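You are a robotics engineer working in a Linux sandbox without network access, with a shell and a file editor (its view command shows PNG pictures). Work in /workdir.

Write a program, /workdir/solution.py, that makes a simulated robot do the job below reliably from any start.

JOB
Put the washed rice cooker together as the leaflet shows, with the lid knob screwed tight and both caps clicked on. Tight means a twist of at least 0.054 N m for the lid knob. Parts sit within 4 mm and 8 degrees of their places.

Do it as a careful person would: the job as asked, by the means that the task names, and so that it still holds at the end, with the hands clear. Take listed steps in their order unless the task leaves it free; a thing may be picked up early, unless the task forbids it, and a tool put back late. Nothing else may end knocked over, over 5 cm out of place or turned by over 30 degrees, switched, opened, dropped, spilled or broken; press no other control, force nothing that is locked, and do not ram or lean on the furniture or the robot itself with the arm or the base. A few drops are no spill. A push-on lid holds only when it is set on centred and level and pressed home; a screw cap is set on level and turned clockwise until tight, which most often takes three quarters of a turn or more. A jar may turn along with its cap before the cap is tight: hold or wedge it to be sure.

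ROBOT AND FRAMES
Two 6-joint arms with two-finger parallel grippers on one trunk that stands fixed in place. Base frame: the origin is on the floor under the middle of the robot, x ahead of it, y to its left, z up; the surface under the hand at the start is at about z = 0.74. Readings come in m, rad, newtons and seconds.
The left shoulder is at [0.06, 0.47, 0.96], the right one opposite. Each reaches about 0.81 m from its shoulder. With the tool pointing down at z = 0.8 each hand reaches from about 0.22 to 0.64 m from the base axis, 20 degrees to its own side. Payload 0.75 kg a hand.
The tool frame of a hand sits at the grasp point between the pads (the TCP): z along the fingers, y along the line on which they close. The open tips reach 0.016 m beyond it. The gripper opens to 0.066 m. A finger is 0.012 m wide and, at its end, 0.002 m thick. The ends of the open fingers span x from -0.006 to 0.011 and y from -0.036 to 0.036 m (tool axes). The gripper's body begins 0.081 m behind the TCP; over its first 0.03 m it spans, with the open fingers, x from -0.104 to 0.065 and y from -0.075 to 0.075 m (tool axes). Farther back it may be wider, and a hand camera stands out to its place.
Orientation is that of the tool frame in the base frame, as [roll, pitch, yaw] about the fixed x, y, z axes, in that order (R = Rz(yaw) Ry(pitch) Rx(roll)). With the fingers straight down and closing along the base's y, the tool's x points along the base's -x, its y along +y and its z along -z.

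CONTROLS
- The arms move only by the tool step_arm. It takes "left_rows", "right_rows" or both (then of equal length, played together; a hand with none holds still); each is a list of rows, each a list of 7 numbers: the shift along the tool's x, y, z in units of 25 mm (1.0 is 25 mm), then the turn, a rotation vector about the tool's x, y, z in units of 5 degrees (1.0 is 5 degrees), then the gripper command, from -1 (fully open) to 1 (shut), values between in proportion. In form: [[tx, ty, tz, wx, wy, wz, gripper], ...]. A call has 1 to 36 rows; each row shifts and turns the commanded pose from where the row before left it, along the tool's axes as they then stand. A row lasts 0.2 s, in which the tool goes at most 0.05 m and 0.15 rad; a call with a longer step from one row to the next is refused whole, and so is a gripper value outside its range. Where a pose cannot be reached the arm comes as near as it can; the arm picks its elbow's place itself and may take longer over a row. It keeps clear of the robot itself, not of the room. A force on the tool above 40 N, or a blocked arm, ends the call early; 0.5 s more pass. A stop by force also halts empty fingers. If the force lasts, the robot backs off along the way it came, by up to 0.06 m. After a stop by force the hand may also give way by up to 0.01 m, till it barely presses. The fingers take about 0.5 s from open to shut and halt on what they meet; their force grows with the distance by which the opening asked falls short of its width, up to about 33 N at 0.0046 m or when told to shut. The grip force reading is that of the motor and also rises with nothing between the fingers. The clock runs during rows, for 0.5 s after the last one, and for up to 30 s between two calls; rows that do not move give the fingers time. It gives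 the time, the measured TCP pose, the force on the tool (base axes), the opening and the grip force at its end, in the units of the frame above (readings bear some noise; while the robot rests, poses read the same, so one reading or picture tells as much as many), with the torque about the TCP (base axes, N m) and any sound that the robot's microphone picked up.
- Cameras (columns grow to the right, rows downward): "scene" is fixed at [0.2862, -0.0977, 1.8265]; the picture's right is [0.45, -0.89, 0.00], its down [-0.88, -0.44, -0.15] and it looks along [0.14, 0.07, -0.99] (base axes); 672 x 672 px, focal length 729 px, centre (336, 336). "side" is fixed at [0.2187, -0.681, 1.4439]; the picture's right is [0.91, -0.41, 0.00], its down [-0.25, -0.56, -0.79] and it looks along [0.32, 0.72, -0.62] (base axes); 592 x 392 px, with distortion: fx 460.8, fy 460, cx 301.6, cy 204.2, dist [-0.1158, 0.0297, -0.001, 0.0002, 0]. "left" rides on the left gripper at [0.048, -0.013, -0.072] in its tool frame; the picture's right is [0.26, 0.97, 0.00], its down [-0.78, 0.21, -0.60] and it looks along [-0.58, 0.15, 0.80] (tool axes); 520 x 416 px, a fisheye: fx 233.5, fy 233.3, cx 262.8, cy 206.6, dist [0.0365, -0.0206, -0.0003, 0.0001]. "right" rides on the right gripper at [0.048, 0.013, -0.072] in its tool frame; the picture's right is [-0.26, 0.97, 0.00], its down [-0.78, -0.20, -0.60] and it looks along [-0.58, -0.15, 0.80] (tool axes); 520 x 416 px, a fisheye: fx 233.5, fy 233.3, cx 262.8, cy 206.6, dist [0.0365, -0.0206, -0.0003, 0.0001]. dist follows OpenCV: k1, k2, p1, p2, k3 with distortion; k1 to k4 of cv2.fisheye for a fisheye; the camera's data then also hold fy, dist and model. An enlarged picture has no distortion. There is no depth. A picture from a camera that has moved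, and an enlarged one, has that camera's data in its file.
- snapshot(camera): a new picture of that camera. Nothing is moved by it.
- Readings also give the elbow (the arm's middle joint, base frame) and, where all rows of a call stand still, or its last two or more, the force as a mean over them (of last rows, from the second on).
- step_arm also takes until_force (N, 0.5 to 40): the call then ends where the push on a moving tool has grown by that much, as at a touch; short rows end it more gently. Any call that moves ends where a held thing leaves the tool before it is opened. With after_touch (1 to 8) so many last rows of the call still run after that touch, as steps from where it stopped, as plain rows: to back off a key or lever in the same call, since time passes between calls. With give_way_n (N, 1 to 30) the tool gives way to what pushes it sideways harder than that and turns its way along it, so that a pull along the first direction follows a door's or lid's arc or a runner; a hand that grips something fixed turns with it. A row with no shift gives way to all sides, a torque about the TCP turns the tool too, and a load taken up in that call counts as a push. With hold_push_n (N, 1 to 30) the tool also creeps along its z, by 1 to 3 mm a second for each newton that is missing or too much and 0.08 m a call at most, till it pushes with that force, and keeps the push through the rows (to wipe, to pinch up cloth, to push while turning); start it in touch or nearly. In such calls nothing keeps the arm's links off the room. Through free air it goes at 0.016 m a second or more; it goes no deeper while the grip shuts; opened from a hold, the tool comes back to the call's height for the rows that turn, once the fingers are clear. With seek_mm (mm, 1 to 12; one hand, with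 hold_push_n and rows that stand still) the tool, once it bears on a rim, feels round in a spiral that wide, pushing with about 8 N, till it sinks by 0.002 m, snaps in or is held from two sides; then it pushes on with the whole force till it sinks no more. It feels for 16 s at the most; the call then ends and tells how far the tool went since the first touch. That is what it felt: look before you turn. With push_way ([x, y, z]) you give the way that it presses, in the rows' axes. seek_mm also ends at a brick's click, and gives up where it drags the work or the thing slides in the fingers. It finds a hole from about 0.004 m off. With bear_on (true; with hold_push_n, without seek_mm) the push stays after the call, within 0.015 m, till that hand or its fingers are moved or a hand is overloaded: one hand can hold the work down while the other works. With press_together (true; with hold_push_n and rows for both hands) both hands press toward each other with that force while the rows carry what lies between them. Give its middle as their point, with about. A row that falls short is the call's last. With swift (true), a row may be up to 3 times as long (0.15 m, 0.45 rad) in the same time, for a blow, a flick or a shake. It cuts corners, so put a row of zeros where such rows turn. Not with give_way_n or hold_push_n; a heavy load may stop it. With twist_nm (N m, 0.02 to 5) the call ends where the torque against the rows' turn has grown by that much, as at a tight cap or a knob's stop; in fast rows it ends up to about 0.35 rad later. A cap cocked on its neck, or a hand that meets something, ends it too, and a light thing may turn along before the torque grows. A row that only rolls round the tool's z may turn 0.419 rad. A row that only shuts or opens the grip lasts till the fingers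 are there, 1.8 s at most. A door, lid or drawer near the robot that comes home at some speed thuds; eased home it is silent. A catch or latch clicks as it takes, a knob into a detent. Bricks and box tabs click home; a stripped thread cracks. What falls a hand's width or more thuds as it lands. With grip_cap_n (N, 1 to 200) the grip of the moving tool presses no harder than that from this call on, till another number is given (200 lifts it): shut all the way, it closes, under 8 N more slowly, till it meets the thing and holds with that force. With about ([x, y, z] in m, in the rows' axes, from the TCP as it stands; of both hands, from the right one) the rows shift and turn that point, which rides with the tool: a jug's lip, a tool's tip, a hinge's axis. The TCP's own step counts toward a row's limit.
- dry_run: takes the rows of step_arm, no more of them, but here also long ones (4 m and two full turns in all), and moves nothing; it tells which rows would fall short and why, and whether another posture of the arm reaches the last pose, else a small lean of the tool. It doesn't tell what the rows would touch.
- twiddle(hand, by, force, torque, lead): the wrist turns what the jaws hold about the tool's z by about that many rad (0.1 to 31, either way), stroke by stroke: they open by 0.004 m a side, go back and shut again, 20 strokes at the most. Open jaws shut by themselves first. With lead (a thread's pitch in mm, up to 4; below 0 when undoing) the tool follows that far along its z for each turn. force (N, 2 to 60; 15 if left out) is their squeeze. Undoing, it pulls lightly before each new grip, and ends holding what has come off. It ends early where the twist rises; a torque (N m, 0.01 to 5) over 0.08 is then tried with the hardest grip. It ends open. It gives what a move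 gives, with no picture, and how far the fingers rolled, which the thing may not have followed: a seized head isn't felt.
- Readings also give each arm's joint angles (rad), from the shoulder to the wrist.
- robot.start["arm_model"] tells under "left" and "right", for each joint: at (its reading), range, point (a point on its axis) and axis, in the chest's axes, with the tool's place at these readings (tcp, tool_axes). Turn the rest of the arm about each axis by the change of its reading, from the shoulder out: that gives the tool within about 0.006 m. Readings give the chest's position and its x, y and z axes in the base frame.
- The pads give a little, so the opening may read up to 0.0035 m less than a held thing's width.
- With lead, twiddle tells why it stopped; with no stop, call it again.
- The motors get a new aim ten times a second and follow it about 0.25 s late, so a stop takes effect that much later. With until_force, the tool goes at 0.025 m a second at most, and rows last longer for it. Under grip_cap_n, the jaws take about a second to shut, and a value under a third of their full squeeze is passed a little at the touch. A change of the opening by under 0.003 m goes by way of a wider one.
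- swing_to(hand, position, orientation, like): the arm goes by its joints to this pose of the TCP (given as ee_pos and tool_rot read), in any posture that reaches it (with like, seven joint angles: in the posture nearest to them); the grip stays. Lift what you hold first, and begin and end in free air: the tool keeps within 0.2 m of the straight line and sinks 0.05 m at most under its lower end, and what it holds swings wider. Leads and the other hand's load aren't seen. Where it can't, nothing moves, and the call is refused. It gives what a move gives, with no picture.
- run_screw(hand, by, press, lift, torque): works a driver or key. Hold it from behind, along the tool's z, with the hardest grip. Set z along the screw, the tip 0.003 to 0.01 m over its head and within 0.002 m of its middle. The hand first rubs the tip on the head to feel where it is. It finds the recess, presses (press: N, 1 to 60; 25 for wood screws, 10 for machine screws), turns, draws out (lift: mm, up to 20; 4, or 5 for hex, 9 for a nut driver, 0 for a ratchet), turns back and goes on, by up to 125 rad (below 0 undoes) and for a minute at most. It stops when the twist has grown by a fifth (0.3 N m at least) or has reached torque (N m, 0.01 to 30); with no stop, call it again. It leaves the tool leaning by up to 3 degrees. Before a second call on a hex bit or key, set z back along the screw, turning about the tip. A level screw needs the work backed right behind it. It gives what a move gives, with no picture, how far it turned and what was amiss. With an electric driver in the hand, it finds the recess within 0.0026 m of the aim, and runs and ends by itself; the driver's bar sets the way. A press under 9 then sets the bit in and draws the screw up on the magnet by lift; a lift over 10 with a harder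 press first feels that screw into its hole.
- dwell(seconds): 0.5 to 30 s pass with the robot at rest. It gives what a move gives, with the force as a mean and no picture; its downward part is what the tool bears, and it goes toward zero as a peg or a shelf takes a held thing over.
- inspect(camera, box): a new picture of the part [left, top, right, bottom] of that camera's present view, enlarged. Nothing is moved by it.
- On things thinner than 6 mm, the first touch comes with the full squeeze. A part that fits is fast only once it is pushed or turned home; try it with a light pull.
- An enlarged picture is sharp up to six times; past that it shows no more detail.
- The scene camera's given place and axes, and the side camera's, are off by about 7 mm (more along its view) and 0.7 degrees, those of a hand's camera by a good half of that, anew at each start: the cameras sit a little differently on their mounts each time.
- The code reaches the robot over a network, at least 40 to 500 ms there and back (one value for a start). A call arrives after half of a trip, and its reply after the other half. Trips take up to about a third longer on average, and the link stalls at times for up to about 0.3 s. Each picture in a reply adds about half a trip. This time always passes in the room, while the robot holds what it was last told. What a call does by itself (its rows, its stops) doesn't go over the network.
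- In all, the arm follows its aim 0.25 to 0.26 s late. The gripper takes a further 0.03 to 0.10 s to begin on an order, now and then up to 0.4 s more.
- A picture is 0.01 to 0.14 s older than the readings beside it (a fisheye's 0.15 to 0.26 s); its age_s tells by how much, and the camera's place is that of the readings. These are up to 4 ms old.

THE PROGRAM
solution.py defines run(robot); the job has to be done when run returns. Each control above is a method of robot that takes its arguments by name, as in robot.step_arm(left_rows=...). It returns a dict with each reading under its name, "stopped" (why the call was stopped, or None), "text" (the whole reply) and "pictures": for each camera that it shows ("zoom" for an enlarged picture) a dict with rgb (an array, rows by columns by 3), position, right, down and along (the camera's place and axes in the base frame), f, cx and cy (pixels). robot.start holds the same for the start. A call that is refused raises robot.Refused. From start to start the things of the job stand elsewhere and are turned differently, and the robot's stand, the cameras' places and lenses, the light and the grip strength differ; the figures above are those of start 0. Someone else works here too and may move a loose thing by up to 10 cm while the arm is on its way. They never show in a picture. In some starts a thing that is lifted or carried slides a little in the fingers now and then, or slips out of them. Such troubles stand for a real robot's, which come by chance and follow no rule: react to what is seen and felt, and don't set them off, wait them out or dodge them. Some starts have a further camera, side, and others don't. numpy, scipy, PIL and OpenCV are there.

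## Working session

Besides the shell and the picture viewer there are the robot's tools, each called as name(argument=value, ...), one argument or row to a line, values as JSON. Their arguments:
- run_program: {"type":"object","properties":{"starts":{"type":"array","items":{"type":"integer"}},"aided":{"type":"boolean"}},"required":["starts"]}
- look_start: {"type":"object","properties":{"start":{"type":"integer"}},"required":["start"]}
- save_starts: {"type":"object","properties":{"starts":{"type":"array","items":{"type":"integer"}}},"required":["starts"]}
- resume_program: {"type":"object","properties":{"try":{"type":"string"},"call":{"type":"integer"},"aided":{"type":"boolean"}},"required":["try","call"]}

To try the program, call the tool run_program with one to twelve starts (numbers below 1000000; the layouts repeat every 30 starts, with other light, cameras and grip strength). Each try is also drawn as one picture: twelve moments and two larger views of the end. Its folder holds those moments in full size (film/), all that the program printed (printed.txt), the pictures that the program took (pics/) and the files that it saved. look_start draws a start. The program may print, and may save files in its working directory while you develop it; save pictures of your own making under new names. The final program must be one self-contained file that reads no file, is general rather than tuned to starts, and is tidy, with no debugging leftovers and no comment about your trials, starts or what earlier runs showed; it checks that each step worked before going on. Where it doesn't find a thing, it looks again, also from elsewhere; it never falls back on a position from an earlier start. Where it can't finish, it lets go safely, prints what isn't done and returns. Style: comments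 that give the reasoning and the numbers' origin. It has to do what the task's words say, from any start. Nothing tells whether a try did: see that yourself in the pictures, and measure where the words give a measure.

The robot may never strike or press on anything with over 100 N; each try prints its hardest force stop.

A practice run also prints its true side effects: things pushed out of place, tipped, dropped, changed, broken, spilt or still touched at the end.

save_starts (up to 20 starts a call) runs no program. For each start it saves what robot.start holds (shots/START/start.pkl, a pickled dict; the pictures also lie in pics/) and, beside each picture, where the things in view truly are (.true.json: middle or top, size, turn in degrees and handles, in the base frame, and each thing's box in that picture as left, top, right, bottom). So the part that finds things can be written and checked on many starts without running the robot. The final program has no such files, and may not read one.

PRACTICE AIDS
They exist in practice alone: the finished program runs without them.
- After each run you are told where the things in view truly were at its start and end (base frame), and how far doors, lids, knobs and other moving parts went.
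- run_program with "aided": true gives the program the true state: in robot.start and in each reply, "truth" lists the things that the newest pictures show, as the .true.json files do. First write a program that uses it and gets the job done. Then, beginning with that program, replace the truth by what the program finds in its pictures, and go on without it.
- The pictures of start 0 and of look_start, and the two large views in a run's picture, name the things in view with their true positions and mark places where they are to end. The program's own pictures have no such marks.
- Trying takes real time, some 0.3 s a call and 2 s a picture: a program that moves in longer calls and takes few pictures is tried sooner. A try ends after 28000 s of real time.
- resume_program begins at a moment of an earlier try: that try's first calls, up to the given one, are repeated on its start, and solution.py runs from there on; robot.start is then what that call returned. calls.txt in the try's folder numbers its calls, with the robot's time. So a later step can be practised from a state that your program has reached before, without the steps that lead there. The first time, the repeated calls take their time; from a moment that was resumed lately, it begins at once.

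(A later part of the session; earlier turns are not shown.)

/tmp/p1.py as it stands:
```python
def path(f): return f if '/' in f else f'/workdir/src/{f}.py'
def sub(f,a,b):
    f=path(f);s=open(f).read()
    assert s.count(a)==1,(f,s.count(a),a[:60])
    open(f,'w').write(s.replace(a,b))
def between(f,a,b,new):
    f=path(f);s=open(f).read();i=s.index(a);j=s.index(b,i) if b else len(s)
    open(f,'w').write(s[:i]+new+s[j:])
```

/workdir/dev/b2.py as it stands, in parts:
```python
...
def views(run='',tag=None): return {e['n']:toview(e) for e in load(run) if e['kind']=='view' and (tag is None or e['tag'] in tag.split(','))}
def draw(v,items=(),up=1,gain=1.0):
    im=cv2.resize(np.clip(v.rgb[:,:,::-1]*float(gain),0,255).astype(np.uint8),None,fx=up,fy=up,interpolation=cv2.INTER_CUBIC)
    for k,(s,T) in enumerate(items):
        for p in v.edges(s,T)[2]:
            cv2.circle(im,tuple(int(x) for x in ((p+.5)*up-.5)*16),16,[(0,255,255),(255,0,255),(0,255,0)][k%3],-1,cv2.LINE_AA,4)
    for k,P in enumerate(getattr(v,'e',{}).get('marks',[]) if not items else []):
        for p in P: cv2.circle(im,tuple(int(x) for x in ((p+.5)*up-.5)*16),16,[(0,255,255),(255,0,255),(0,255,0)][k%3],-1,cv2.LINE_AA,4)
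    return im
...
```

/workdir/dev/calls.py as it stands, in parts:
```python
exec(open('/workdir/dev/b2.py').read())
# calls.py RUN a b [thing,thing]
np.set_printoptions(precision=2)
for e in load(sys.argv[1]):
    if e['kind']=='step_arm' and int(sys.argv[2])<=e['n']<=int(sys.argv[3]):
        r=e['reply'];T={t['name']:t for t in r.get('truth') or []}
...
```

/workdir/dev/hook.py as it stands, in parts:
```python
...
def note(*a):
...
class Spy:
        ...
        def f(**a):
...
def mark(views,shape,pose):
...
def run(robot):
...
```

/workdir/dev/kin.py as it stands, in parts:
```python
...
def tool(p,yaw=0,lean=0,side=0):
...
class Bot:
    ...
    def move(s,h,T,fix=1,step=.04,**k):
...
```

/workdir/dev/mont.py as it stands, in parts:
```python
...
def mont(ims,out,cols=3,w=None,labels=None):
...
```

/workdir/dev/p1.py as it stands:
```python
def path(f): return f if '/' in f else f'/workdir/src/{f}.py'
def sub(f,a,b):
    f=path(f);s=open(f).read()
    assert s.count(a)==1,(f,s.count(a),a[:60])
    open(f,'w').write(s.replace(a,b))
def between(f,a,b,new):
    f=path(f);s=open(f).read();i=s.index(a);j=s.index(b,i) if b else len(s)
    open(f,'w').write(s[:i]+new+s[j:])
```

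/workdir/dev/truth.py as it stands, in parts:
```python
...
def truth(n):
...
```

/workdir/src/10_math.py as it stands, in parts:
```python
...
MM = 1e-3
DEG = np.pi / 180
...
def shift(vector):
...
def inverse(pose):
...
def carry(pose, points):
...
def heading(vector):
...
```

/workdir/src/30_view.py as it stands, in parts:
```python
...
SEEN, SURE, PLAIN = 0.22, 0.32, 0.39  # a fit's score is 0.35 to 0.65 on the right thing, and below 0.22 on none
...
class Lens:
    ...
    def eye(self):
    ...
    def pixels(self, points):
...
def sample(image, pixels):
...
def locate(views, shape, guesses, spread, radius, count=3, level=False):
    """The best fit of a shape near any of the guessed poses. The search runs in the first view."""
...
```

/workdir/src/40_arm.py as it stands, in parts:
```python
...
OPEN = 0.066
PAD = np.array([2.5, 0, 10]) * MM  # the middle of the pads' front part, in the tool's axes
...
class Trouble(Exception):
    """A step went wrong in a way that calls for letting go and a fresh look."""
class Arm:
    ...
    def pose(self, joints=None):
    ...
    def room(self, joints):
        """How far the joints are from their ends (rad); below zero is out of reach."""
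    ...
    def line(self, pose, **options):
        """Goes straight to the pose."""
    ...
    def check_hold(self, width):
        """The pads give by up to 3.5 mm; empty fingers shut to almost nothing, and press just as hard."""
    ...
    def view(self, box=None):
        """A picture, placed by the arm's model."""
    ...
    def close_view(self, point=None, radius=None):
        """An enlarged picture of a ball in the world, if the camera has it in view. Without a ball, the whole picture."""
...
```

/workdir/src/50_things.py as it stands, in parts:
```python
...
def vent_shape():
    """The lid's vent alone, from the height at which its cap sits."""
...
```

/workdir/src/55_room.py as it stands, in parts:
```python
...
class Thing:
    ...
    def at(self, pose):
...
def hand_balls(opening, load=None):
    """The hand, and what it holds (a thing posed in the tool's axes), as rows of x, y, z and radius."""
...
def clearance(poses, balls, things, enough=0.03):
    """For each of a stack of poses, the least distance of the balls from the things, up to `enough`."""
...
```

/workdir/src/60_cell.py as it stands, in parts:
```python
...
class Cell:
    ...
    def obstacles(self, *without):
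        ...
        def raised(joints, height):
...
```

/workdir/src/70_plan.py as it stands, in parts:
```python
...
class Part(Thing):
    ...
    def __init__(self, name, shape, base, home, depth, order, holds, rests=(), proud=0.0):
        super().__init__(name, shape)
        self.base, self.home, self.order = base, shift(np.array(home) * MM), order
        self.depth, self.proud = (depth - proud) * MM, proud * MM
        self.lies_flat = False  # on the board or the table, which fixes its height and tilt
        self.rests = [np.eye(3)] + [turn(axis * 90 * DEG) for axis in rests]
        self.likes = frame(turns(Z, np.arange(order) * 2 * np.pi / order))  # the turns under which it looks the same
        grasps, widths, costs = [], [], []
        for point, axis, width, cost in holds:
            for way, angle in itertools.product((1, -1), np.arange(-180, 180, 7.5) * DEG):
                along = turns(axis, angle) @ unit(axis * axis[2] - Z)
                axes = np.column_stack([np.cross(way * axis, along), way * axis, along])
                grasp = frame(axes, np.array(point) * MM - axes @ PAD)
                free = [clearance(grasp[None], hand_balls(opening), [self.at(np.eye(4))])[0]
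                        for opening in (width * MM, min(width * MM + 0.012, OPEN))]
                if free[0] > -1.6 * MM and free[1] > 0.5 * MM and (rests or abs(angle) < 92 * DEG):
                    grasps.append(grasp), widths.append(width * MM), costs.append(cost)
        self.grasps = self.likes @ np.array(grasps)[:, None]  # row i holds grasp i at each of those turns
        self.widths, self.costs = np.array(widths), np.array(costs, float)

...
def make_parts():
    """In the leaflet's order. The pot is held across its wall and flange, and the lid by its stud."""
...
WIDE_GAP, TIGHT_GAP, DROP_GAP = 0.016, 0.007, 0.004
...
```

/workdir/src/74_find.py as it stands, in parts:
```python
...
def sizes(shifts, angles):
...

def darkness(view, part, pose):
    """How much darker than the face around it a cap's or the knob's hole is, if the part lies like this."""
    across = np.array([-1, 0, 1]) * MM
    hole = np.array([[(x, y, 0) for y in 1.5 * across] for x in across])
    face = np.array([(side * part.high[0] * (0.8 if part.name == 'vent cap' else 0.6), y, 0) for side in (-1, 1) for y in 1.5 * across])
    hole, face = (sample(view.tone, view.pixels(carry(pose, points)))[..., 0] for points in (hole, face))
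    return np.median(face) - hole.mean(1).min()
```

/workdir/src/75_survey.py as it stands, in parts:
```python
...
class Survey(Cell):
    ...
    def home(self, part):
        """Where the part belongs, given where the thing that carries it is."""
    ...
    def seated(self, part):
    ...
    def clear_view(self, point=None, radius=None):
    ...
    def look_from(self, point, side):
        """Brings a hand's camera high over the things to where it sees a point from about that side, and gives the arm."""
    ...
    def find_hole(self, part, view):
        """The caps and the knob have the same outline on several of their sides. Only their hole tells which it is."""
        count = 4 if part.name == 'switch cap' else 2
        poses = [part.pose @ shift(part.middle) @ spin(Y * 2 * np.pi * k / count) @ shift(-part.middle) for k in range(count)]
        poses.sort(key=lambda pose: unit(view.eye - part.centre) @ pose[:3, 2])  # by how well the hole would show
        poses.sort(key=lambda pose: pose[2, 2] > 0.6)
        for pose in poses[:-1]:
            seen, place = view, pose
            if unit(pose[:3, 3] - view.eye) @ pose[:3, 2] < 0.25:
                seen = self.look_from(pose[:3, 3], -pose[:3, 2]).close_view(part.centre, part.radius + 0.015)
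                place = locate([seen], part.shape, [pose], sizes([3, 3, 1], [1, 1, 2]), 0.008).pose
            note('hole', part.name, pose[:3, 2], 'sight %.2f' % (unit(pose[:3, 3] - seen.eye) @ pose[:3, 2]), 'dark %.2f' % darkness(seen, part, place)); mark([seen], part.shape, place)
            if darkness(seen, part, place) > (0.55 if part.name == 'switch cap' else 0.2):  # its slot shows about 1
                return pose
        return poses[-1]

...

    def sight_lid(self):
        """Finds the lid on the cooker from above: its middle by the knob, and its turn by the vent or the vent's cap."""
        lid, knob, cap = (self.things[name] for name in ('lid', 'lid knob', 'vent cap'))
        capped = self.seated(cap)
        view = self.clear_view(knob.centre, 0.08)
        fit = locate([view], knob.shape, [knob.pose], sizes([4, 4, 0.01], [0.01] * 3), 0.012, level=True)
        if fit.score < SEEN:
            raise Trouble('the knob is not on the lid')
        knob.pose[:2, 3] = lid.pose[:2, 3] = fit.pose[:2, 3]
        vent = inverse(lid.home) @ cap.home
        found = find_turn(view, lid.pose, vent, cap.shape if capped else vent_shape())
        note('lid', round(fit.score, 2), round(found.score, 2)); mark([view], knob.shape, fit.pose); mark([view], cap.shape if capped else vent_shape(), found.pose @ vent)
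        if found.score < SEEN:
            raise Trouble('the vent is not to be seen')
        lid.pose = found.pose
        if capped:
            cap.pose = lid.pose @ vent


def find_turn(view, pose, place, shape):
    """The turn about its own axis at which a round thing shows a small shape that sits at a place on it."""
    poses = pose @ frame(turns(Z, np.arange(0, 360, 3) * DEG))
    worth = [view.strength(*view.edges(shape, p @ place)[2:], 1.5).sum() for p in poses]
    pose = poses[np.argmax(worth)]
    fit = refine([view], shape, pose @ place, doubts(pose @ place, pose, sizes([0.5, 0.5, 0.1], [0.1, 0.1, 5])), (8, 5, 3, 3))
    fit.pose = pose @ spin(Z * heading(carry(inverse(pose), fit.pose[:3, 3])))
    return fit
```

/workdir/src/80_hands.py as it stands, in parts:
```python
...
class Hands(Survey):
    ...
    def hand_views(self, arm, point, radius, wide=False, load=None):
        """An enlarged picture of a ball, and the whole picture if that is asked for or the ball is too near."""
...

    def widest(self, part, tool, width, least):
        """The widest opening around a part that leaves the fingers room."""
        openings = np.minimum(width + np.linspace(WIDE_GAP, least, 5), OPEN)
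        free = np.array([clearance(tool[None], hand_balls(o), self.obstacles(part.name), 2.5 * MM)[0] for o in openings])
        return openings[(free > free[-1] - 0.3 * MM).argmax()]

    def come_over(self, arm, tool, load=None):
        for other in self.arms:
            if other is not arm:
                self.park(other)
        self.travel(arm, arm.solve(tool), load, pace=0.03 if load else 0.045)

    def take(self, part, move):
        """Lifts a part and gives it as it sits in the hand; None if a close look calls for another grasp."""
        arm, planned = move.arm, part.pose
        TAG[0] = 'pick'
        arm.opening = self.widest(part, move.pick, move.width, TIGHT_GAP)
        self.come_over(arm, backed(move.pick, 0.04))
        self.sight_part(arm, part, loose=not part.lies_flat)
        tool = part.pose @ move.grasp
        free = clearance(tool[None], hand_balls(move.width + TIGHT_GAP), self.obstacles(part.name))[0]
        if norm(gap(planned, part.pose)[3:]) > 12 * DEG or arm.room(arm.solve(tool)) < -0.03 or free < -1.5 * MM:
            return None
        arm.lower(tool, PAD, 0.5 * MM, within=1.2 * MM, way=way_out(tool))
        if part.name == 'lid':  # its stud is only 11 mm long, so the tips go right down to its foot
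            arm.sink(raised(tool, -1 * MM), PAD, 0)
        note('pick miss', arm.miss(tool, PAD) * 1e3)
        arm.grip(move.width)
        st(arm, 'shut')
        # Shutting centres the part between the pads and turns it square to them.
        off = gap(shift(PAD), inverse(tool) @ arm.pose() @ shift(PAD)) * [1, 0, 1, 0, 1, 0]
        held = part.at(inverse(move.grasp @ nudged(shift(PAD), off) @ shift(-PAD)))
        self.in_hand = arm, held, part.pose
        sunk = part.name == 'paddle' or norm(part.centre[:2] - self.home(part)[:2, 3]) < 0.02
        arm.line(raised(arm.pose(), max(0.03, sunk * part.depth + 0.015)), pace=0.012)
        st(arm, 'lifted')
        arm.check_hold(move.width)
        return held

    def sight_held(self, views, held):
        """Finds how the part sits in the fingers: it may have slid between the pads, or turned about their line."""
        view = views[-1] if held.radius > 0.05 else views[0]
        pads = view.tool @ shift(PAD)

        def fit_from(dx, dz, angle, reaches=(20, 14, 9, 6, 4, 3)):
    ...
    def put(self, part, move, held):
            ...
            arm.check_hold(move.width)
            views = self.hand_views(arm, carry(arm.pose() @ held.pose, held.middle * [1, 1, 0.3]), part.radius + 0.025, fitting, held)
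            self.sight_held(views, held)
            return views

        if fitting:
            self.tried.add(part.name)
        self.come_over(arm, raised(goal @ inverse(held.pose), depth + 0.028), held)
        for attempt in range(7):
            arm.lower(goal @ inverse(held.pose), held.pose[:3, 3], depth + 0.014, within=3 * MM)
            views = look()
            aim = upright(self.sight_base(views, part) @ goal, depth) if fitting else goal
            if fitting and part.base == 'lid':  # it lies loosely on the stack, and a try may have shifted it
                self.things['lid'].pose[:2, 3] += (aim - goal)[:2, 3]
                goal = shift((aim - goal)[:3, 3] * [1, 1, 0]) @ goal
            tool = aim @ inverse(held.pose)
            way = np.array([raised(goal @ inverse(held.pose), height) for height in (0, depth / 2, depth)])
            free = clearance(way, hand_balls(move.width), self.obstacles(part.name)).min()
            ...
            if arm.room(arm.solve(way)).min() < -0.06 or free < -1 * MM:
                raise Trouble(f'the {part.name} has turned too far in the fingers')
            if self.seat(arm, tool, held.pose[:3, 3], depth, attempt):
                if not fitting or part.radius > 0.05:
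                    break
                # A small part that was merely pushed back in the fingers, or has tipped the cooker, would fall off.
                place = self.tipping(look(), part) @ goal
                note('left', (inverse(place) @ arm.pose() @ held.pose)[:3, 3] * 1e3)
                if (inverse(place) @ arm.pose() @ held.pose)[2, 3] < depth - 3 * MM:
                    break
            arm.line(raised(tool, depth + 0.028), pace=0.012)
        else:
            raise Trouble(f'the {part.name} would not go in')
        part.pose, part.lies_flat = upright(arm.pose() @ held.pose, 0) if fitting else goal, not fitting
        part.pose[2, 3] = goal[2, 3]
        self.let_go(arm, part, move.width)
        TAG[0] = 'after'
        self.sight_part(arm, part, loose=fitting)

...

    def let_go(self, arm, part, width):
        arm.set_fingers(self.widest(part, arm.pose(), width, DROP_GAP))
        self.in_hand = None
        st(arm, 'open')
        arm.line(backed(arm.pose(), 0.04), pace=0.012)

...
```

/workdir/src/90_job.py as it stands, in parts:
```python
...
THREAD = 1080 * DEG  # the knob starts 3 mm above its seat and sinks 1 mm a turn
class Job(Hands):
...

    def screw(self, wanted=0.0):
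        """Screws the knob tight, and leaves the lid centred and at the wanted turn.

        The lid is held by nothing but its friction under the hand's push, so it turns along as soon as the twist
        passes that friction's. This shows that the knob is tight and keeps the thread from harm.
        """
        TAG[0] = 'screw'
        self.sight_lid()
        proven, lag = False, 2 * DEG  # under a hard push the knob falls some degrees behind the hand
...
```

```bash
cd /workdir; grep "switch cap" runs/043_start138/notes.txt | head -8 | cut -c1-140; python3 dev/calls.py 043_start138 83 105 "switch cap" | cut -c1-200 | awk 'NR%4==1'; grep -h "\] hole" runs/04[23]*/notes.txt | sed 's/.*hole //; s/\[.*\] sight/ /' | sort | awk '{k=$1" "$2; printf "%s %s/%s;", (k!=p?"\n"k":":""), $(NF-2), $NF; p=k}'
```

```text
[65 145s] search switch cap [-248.    66.     8.8] 0.66
[65 145s] hole switch cap [ 0. -0. -1.] sight 0.99 dark 0.00
[67 149s] hole switch cap [ 0.9 -0.4  0. ] sight 0.56 dark -0.00
[70 156s] hole switch cap [-0.9  0.4 -0. ] sight 0.51 dark 0.41
[75 167s] check switch cap 0.67 [ 0.  -0.  -0.  -2.2 -1.5 -1.9]
[75 168s] ===== switch cap Lw26:14@157>15@0
[77 172s] look switch cap 0.61 150 [-0.1  0.2 -1.8 -0.4 -0.1 -0.3]
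[107 228s] look switch cap 0.67 73 [  2.5   2.  -11.9 165.2 201.1 -36.4]
83 pick l 3 [273.8 169.3 758.4] q [ 885  581 1843  155  944  380] F [-1.6, 2.8, 0.5] switch [268 169 748] y-114 t90 
87 put l 4 [416.5 106.  842.5] q [  871   576  1491  -239   932 -2133] F [-3.5, 6.0, 0.3] switch [421 104 833] y90 t89 
93 put l 4 [414.3 107.9 826.9] q [  859   611  1480  -201   935 -2157] F [-6.3, 7.3, 1.0] switch [418 106 817] y90 t92 
97 put l 3 [417.  107.  826.2] q [  853   611  1482  -190   920 -2169] F [-1.8, 1.6, 0.6] switch [421 105 816] y90 t92 
101 put l 3 [417.7 106.6 819.2] q [  852   613  1511  -199   862 -2166] F [3.1, -3.5, 5.5] switch [421 104 809] y89 t91 

lid knob: 0.55/-0.01; 0.62/0.00; 0.67/0.01; 0.75/0.05; 0.86/-0.03; 0.88/0.00; 0.89/0.06; 0.90/0.03; 0.93/0.00; 0.94/-0.04; 0.94/0.02; 0.95/-0.00; 0.96/-0.01; 0.97/-0.02; 0.97/-0.03; 0.99/-0.05;
switch cap: 0.08/-0.00; 0.24/0.02; 0.25/0.02; 0.25/0.06; 0.26/0.07; 0.31/0.01; 0.43/0.01; 0.43/0.02; 0.44/0.02; 0.45/0.02; 0.46/0.03; 0.49/0.03; 0.50/-0.00; 0.50/0.05; 0.51/-0.00; 0.51/0.02; 0.51/0.02; 0.51/0.41; 0.53/0.00; 0.53/0.94; 0.54/-0.58; 0.54/0.00; 0.55/-0.00; 0.55/-0.01; 0.55/0.00; 0.55/0.01; 0.55/0.02; 0.56/-0.00; 0.57/0.03; 0.58/0.01; 0.60/0.00; 0.60/0.01; 0.61/0.01; 0.61/0.01; 0.61/0.03; 0.62/-0.01; 0.62/-0.02; 0.62/-0.02; 0.63/0.03; 0.65/-0.02; 0.73/-0.00; 0.74/-0.01; 0.78/0.00; 0.80/0.00; 0.92/0.01; 0.93/0.00; 0.94/0.00; 0.96/0.00; 0.96/0.18; 0.97/-0.00; 0.97/-0.00; 0.97/0.00; 0.97/0.00; 0.97/0.01; 0.97/0.01; 0.98/0.00; 0.99/0.00; 1.00/-0.00; 1.00/0.00;
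vent cap: 0.66/0.01; 0.67/-0.00; 0.67/-0.00; 0.67/-0.00; 0.67/-0.00; 0.67/0.00; 0.71/-0.19; 0.71/-0.19; 0.71/-0.19; 0.71/-0.19; 0.71/-0.20; 0.75/-0.00; 0.93/-0.00; 0.94/0.00; 0.95/0.00; 0.97/-0.00; 0.97/-0.00; 0.97/-0.00; 0.98/-0.00; 0.98/-0.01; 0.98/0.00; 0.99/-0.00; 0.99/0.00; 0.99/0.00;
```

```bash
cd /workdir; python3 - <<'EOF'
exec(open('/workdir/dev/b2.py').read())
V=views('043_start138');W=views('039_start103')
import subprocess
print(subprocess.run("grep 'hole switch' /workdir/runs/039_start103/notes.txt /workdir/runs/03[4-8]*/notes.txt| awk '$NF>0.12' | cut -c14-140",shell=True,capture_output=True,text=True).stdout)
L=[(n,V[n]) for n in (65,67,70,77,384)]
mont([draw(v,gain=1.6) for n,v in L]+[cv2.convertScaleAbs(V[70].rgb[:,:,::-1],alpha=3)],'/workdir/v/a.png',3,400,[f"{n} {v.e['cam']}" for n,v in L]+['70'])
EOF
```

```text
/039_start103/notes.txt:[68 142s] hole switch cap [ 0.5  0.9 -0. ] sight 0.62 dark 0.22
/039_start103/notes.txt:[92 175s] hole switch cap [ 0.5  0.9 -0. ] sight 0.62 dark 0.20
/039_start103/notes.txt:[113 207s] hole switch cap [ 0.5  0.9 -0. ] sight 0.62 dark 0.18
/039_start103/notes.txt:[134 238s] hole switch cap [ 0.5  0.9 -0. ] sight 0.62 dark 0.18
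/039_start103/notes.txt:[153 270s] hole switch cap [ 0.5  0.9 -0. ] sight 0.62 dark 0.23
/037_start60/notes.txt:[74 132s] hole switch cap [-0.9  0.3  0. ] sight 0.52 dark 0.90
```

View /workdir/v/a.png

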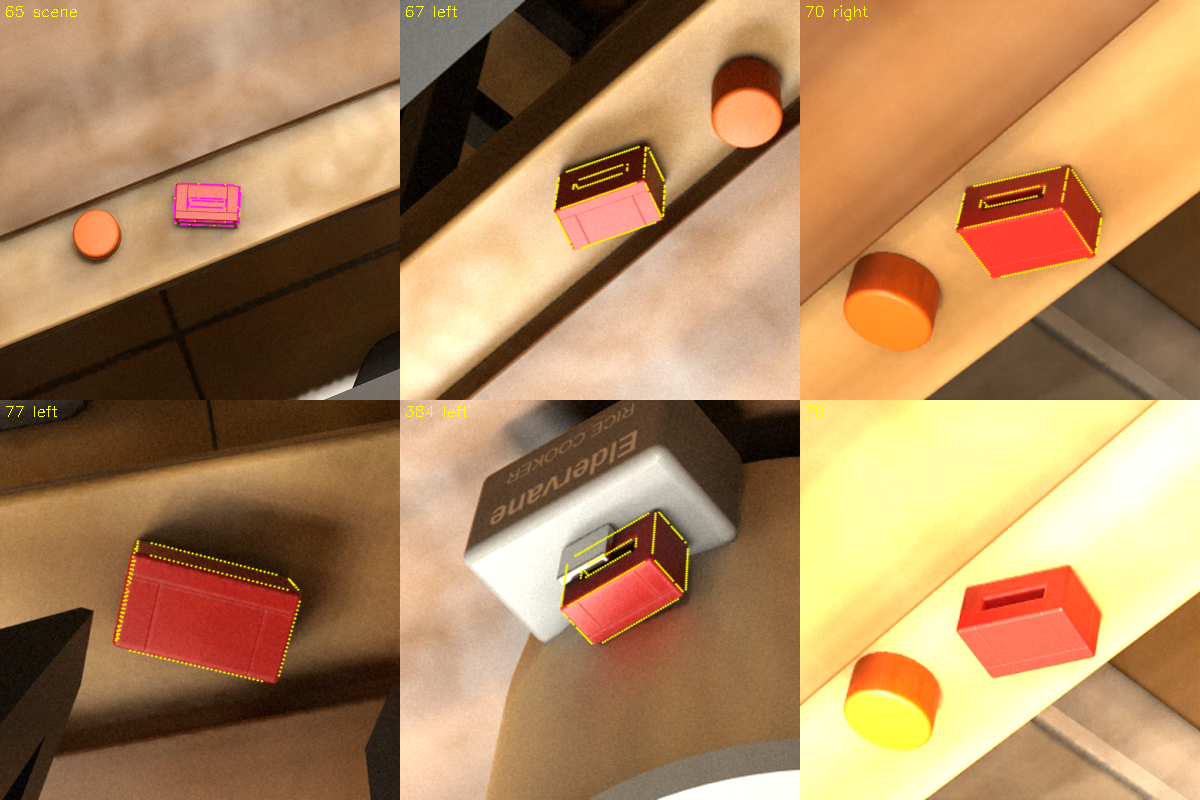

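```bash
cd /workdir; python3 dev/calls.py 043_start138 94 106 "switch cap,rice cooker" | cut -c1-220; grep "^\[\(9[5-9]\|10[0-5]\) " runs/043_start138/notes.txt | cut -c1-120;  python3 dev/calls.py 043_start142 121 132 "drip cup" | cut -c1-200; python3 dev/calls.py 043_start142 140 150 "drip cup" | cut -c1-200; grep -A12 "^\[153 " runs/043_start142/notes.txt | cut -c1-140
```

```text
94 put l 3 [416.2 107.  827. ] q [  855   611  1480  -197   927 -2169] F [-4.1, 3.4, 1.7] switch [420 105 817] y90 t92 rice c [501 115 802] y-90 t0 
95 put l 3 [416.4 106.8 827.1] q [  855   611  1478  -195   927 -2169] F [-4.6, 6.1, 1.2] switch [420 105 817] y90 t92 rice c [501 115 802] y-90 t0 
96 put l 3 [417.9 104.2 826.9] q [  855   611  1480  -190   906 -2173] F [1.8, -2.7, 2.2] switch [422 102 817] y89 t91 rice c [501 115 802] y-90 t0 
97 put l 3 [417.  107.  826.2] q [  853   611  1482  -190   920 -2169] F [-1.8, 1.6, 0.6] switch [421 105 816] y90 t92 rice c [501 115 802] y-90 t0 
98 put l 3 [416.8 106.5 824.3] q [  853   613  1489  -190   906 -2173] F [2.6, -2.1, 2.3] switch [421 104 814] y90 t92 rice c [501 115 802] y-90 t0 
99 put l 3 [416.6 107.7 821.5] q [  852   613  1499  -190   890 -2173] F [1.8, -1.8, 1.5] switch [420 105 811] y90 t91 rice c [501 115 802] y-90 t0 
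100 put l 3 [417.6 106.7 819.6] q [  852   613  1510  -197   867 -2173] F [2.9, -4.4, 6.6] switch [421 104 810] y89 t91 rice c [501 115 803] y-90 t1 
101 put l 3 [417.7 106.6 819.2] q [  852   613  1511  -199   862 -2166] F [3.1, -3.5, 5.5] switch [421 104 809] y89 t91 rice c [500 115 803] y-90 t1 
102 put l 3 [415.1 107.1 816. ] q [  853   613  1524  -199   852 -2161] F [3.7, -4.5, 5.8] switch [419 105 806] y89 t91 rice c [498 115 804] y-90 t4 
105 put l 2 [414.2 107.1 815.4] q [  853   611  1525  -194   850 -2162] F [0.2, -0.6, -0.2] switch [427 104 809] y88 t111 rice c [501 115 802] y-90 t0 
106 put l 8 [413.  111.3 851.1] q [  852   545  1510  -185   942 -2185] F [-1.0, 0.1, -4.3] switch [427 104 809] y88 t111 rice c [501 115 802] y-90 t0 
[95 204s] peck 0 [0. 0.] hover [  0.3  -0.2 -11.2   5.3   9.4   2.7]
[96 206s]    sink [ -1.3   2.8 -11.   23.   14.5   6.5] balk 4.2 Fz 2.2
[97 208s]    sink [ -0.3  -0.3 -10.3  12.3   7.5  -2.8] balk 0.0 Fz 0.6
[98 210s]    sink [-0.1  0.3 -8.4 16.2  9.4  3.1] balk 1.6 Fz 2.3
[99 211s]    sink [ 0.1 -0.8 -5.6 21.1 11.4  5.2] balk 0.7 Fz 1.5
[100 213s]    sink [-1.1  0.4 -3.8 28.  21.3 11.9] balk 1.7 Fz 6.6
[101 215s]    sink [-1.3  0.6 -3.4 31.9 23.4  7.8] balk 4.8 Fz 5.5
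[102 217s]    sink [ 1.3  0.2 -0.2 32.9 23.3  6.1] balk 0.3 Fz 5.8
[104 221s] held 0.56 55 0.56 55 [ -0.1  -0.1  -0.2   1.3 -19.6   2.6]
[104 222s] tipping 0.22/1.0 0.42/3.8 0.22/7.8 0.17/12.2 0.13/14.4
[104 222s] left [ 1.4 -0.   4.3]
[105 225s] open pad [-96.7   1.1  56.6] w 42.4 gf 0 F [ 0.8 -1.   0.7] M [ 7. -3. -1.]
121 pick l 32 [ 412.1 -139.1  823. ] q [ 1154  1094   737  -602   728 -2255] F [-4.1, 10.2, 2.7] drip c [ 410 -158  769] y55 t0 
123 pick l 5 [ 412.3 -140.1  804.8] q [ 1154  1124   747  -635   684 -2211] F [-0.5, -2.4, 2.3] drip c [ 410 -158  769] y55 t0 
124 pick l 4 [ 411.2 -139.6  792.4] q [ 1152  1140   750  -632   668 -2203] F [-1.0, 4.0, 1.8] drip c [ 410 -158  769] y55 t0 
125 pick l 3 [ 411.4 -139.8  790.7] q [ 1152  1143   750  -634   663 -2201] F [-2.3, 3.3, 5.1] drip c [ 410 -158  769] y55 t0 
126 pick l 3 [ 412.8 -140.8  790.9] q [ 1152  1145   757  -663   648 -2173] F [1.1, -3.2, 5.5] drip c [ 412 -160  769] y55 t0 
127 pick l 3 [ 412.7 -141.   790.6] q [ 1150  1145   757  -656   644 -2176] F [-3.3, 6.9, 8.8] drip c [ 412 -160  769] y55 t1 
128 pick l 3 [ 412.5 -140.7  790.6] q [ 1152  1145   756  -654   648 -2178] F [0.3, -0.2, 8.4] drip c [ 412 -160  769] y55 t1 
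129 pick l 3 [ 412.2 -140.5  790.4] q [ 1152  1145   756  -648   649 -2180] F [-1.6, 2.9, 11.5] drip c [ 411 -159  769] y55 t1 
130 pick l 3 [ 412.5 -140.3  790.5] q [ 1152  1145   756  -651   649 -2182] F [4.3, -10.3, 10.7] drip c [ 411 -159  769] y55 t1 
131 pick l 5 [ 407.9 -136.7  791.3] q [ 1164  1154   719  -634   731 -2211] F [-6.1, 12.2, 4.5] drip c [ 409 -157  772] y56 t9 
132 pick l 2 [ 408.6 -137.   792.1] q [ 1164  1154   717  -641   731 -2203] F [0.4, -2.3, 1.2] drip c [ 409 -159  771] y56 t5 
140 pick l 5 [ 414.4 -139.9  802.6] q [1168 1098  873 -932  574 1218] F [-3.6, 8.1, 3.8] drip c [ 409 -158  769] y55 t0 
141 pick l 4 [ 415.7 -140.9  794. ] q [1166 1121  860 -953  562 1246] F [-3.5, 10.5, 5.0] drip c [ 409 -158  769] y55 t0 
142 pick l 3 [ 417.7 -143.2  794.3] q [1166 1126  860 -993  545 1286] F [0.1, -2.8, 2.3] drip c [ 409 -159  769] y56 t0 
143 pick l 3 [ 417.4 -142.6  793. ] q [1166 1126  862 -995  545 1286] F [2.6, -4.5, 2.7] drip c [ 409 -159  769] y56 t0 
144 pick l 3 [ 416.7 -142.4  792.8] q [1166 1124  862 -983  546 1281] F [1.1, 0.1, 5.3] drip c [ 408 -159  769] y56 t1 
145 pick l 3 [ 416.9 -142.2  792.8] q [1166 1124  866 -990  545 1288] F [3.4, -9.1, 4.5] drip c [ 408 -159  769] y56 t1 
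146 pick l 3 [ 416.4 -142.   792.8] q [1164 1121  873 -991  539 1286] F [4.1, -9.9, 4.8] drip c [ 408 -159  769] y56 t1 
147 pick l 3 [ 416.5 -142.3  792.7] q [1164 1121  874 -991  534 1286] F [4.1, -8.9, 5.9] drip c [ 408 -159  769] y55 t1 
148 pick l 3 [ 416.6 -142.3  792.8] q [1164 1121  874 -995  532 1286] F [2.8, -6.3, 6.0] drip c [ 408 -159  769] y55 t0 
149 pick l 4 [ 412.4 -139.4  794.5] q [1178 1121  857 -970  599 1264] F [-3.2, 11.7, 3.4] drip c [ 406 -157  769] y56 t0 
150 pick l 2 [ 412.7 -139.5  794.9] q [1178 1121  855 -967  599 1264] F [-1.1, 1.8, 1.7] drip c [ 406 -159  770] y55 t3 
[153 326s] cooker 0.59 [ 0.1 -0.  -0.  -0.   0.   3.2]
[155 329s] search drip cup [-106.  -164.    22.8] 0.65
[155 329s] mouth drip cup facing 0.95 55 0.85
[155 330s] ===== drip cup Rw40:7@54>7@90 Lw40:15@-90>15@-89
[157 334s] look drip cup 0.63 353 [ 0.1  0.3 -1.1  4.   2.5 -2.4]
[157 334s] mouth drip cup facing 0.92 83 0.8
[164 341s] pick miss [-0.9  0.1 -0.3 -0.9  2.9  2.8]
[165 343s] shut pad [-109.7 -162.1   28.2] w 39.0 gf 22 F [-0.   0.2  1.7] M [ 13. -12.  -2.]
[166 346s] lifted pad [-108.9 -161.7   59.9] w 39.0 gf 22 F [ 0.  -0.4 -4.2] M [ 11. -12.   0.]
[172 357s] held 0.6 317 0.6 317 [ 0.1 -0.1 -0.   3.6  6.4  7.1]
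[172 357s] room [0.4 0.4 0.4] free 22.7 elbow 1.25
[178 366s] peck 0 [0. 0.] hover [  0.4   0.1  -2.  -10.4   6.2   0.4]
[179 367s]    sink [ -0.8   0.6  -1.5 -10.4   6.2   0.4] balk 2.5 Fz 1.1
```

```bash
cd /workdir; python3 - <<'EOF'
exec(open('/workdir/dev/b2.py').read())
P={p.name:p for p in make_parts()}
for name in('drip cup','paddle holder'):
  p=P[name];seen=set()
  for g,w in zip(p.grasps[:,0],p.widths):
    if w>.004: continue
    pt=tuple((carry(g,PAD)*1e3).round(1));ang=round(np.degrees(np.arctan2(g[0,2],-g[2,2])));key=(pt,ang,np.sign(g[1,1]))
    if ang%15==0 and np.sign(g[1,1])>0 and pt[0]>=0: print(name,[float(x) for x in pt],ang,np.array([clearance(g[None],hand_balls(w+o*MM),[p.at(np.eye(4))])[0] for o in(0,7,10,12,16)])*1e3)
EOF
```

```text
drip cup [0.0, 10.5, 32.0] 60 [0.  0.5 0.5 0.5 0.1]
drip cup [0.0, 10.5, 32.0] 30 [0.  2.6 2.6 2.  0.1]
drip cup [0.0, 10.5, 32.0] 15 [0.  3.5 3.1 3.1 1.9]
drip cup [0.0, 10.5, 32.0] 0 [0.  3.5 4.9 3.9 2. ]
drip cup [0.0, 10.5, 32.0] -15 [0.  3.1 3.  2.7 1.9]
drip cup [0.0, 10.5, 32.0] -30 [0.  1.4 1.4 1.4 0.1]
drip cup [0.0, 10.5, 32.0] -45 [0.  0.6 0.6 0.6 0.1]
drip cup [0.0, 10.5, 32.0] -60 [0.  1.1 1.1 1.1 0.1]
drip cup [8.0, 10.5, 32.0] 30 [0.  1.8 1.8 1.8 0.1]
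drip cup [8.0, 10.5, 32.0] 15 [0.  2.  2.  2.  1.9]
drip cup [8.0, 10.5, 32.0] 0 [0.  0.7 0.7 0.7 0.7]
paddle holder [0.0, -8.5, 36.0] 0 [ 0.   2.4  2.   1.7 -0.3]
paddle holder [15.0, -8.5, 36.0] 0 [ 0.   1.7  1.7  1.7 -0.3]
```

```bash
cd /workdir; cat > /tmp/e.py <<'EOF'
exec(open('/tmp/p1.py').read())
# hole test
between('74_find','def darkness(view, part, pose):',None,'''def darkness(view, part, pose):
    """How much darker than the face on either side of it a cap's or the knob's hole is, if the part lies like this."""
    across, beside = np.array([-1, 0, 1]) * MM, part.high[0] * (0.8 if part.name == 'vent cap' else 0.6)
    lines = np.array([[(x, y, 0) for y in 1.5 * across] for x in (-beside, beside, *across)])
    tones = sample(view.tone, view.pixels(carry(pose, lines)))[..., 0].mean(1)
    return tones[:2].min() - tones[2:].min()
''')
sub('75_survey',"> (0.55 if part.name == 'switch cap' else 0.2):  # its slot shows about 1","> 0.18:  # a hole gives 0.3 to 1, a plain face under 0.1")
# wall holds
sub('70_plan',"""                if free[0] > -1.6 * MM and free[1] > 0.5 * MM and (rests or abs(angle) < 92 * DEG):
""","""                margin = (1.5 if width < 4 else 0.5) * MM  # held by its wall, a box has a finger inside it
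                if free[0] > -1.6 * MM and free[1] > margin and (rests or abs(angle) < 92 * DEG):
""")
between('80_hands',"    def widest(self, part, tool, width, least):","    def come_over",'''    def widest(self, tool, width, least):
        """The widest opening around a part that leaves the fingers room."""
        openings = np.minimum(width + np.linspace(WIDE_GAP, least, 5), OPEN)
        free = np.array([clearance(tool[None], hand_balls(o), self.obstacles(), 2.5 * MM)[0] for o in openings])
        return openings[(free > free.max() - 0.3 * MM).argmax()]

''')
sub('80_hands',"self.widest(part, move.pick, move.width, TIGHT_GAP)","self.widest(move.pick, move.width, TIGHT_GAP)")
sub('80_hands',"self.widest(part, arm.pose(), width, DROP_GAP)","self.widest(arm.pose(), width, DROP_GAP)")
sub('80_hands',"def let_go(self, arm, part, width):","def let_go(self, arm, width):")
sub('80_hands',"self.let_go(arm, part, move.width)","self.let_go(arm, move.width)")
# lid check after the lift
sub('80_hands',"""        arm.check_hold(move.width)
        return held
""","""        arm.check_hold(move.width)
        if part.name == 'lid':  # so short a hold has nothing to spare
            before = arm.pose() @ held.pose
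            self.sight_held(self.hand_views(arm, before[:3, 3], part.radius, load=held), held)
            if (before - arm.pose() @ held.pose)[2, 3] > 4 * MM:
                raise Trouble('the lid has slid in the fingers')
        return held
""")
# rocking
sub('80_hands',"""        for attempt in range(7):
            arm.lower""","""        rocked = 0
        for attempt in range(7):
            arm.lower""")
sub('80_hands',"""< depth - 3 * MM:
                    break
            arm.line(raised(tool, depth + 0.028), pace=0.012)
""","""< depth - 3 * MM:
                    break
                rocked += 1
            arm.line(raised(tool, depth + 0.028), pace=0.012)
            if rocked > 2:
                raise Trouble(f'the {part.name} stays on top')
""")
between('75_survey',"    def sight_lid(self):","def find_turn",'''    def sight_lid(self):
        """Finds the lid on the cooker from above: its middle by the knob, and its turn by the vent or the vent's cap."""
        lid, knob, cap = (self.things[name] for name in ('lid', 'lid knob', 'vent cap'))
        capped, vent = self.seated(cap), inverse(lid.home) @ cap.home

        def sight(view):
            fit = locate([view], knob.shape, [knob.pose], sizes([4, 4, 0.01], [0.01] * 3), 0.012, level=True)
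            if fit.score < SEEN:
                raise Trouble('the knob is not on the lid')
            centred = shift((fit.pose - lid.pose)[:3, 3] * [1, 1, 0]) @ lid.pose
            mark([view], knob.shape, fit.pose)
            return find_turn(view, centred, vent, cap.shape if capped else vent_shape())

        found = sight(self.clear_view(knob.centre, 0.08))
        knob.pose[:2, 3] = lid.pose[:2, 3] = found.pose[:2, 3]
        note('lid', round(found.score, 2), heading(found.pose[:3, 0]) / DEG)
        if found.score < PLAIN:  # a scene camera that looks in from the side shows the vent poorly
            close = sight(self.look_from(knob.centre, 0.6 * Z).close_view(knob.centre, 0.06))
            note('lid close', round(close.score, 2), heading(close.pose[:3, 0]) / DEG)
            found = max(found, close, key=lambda f: f.score)
        if found.score < SEEN:
            raise Trouble('the vent is not to be seen')
        lid.pose[:3, :3] = found.pose[:3, :3]
        if capped:
            cap.pose = lid.pose @ vent


''')
sub('90_job',"""    def screw(self, wanted=0.0):""","""    def sight_lid(self):
        knob = self.things['lid knob']  # from the side, its height has to be known to tell its place
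        knob.pose[2, 3] = self.home(knob)[2, 3] + knob.proud * max(1 - self.wound / THREAD, 0)
        super().sight_lid()

    def screw(self, wanted=0.0):""")
EOF
python3 /tmp/e.py; grep -h "\] lid [0-9]" runs/04[23]_start{9,1}*/notes.txt | awk '{print $5}' | sort -n | head -12 | tr '\n' ' '; (ulimit -v 3500000; timeout 560 python3 dev/sim.py 8 19 22 27 29 21 | cut -c1-420)
```

```text
0.39 0.39 0.4 0.4 0.41 0.41 0.41 0.41 0.41 0.42 0.42 0.42 [('switch cap', (576, 2)), ('drip cup', (416, 2)), ('inner pot', (26, 24)), ('steam basket', (32, 24)), ('lid', (518, 1)), ('lid knob', (96, 24)), ('vent cap', (96, 24)), ('paddle holder', (210, 1)), ('paddle', (450, 2))]
8 |cap Rw26:37@-5>37@0(5) |cup Rw40:7@128>7@45(0) Lw3:30@-45>30@0(4) |pot Lw7:39@0>39@-59(4) |bas Lw16:45@45>45@-45(4) |lid Rw5:52@-9>52@59(5) |kno Lw32:52@5>52@-45(4) |cap NONE |hol Rw56:52@7>52@90(8) |pad Rw9:45@0>45@0(4) 1s
19 |cap Lw26:30@-25>30@0(4) |cup Lw3:22@-78>22@0(3) |pot Lw7:32@-34>32@-19(3) |bas Lw16:37@-105>37@-30(3) |lid Rw5:60@44>60@44(7) |kno Lw32:45@-38>45@-29(3) |cap NONE |hol Rw56:7@-21>7@75(1) Rw20:60@-14>60@0(8) |pad Rw9:52@0>52@0(5) 1s
22 |cap Rw26:15@29>15@0(1) |cup Rw40:7@55>7@90(0) Lw40:15@-90>15@-90(0) |pot Lw7:12@14>12@-45(1) |bas Lw16:30@19>30@-45(2) |lid Rw5:30@66>30@45(1) |kno Rw32:30@128>30@45(2) |cap Rw19:0@0>0@0(1) Lw19:52@-29>52@-90(7) |hol Rw56:7@160>7@90(3) |pad Rw9:22@0>22@0(1) 2s
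27 |cap Rw15:7@-39>7@45(2) Lw26:15@-45>15@0(1) |cup Lw3:30@-71>30@0(4) |pot Lw7:12@-60>12@-45(1) |bas Lw16:30@-103>30@-45(2) |lid Rw5:52@69>52@59(4) |kno Lw32:30@-24>30@-45(1) |cap NONE |hol Rw56:37@-69>37@90(4) |pad Rw9:37@180>37@0(3) 3s
29 |cap Lw26:15@-60>15@0(1) |cup Lw40:15@-27>15@-90(0) |pot Lw7:12@14>12@-45(1) |bas Lw16:30@30>30@-45(1) |lid Rw5:37@-51>37@90(4) |kno Rw32:30@-52>30@45(2) |cap Rw19:52@-58>52@90(7) |hol Rw20:38@-166>60@0(6) |pad Rw9:22@0>22@0(1) 1s
21 |cap Lw26:22@-24>22@0(2) |cup Lw40:30@-138>30@-90(2) |pot Lw7:19@-22>19@-7(2) |bas Lw16:30@-75>30@-30(2) |lid Rw5:37@41>37@44(3) Lw5:37@29>37@-60(2) |kno Lw32:37@50>37@-30(2) |cap NONE |hol Lw20:60@-91>60@0(10) |pad Rw9:75@0>75@0(10) 2s
```

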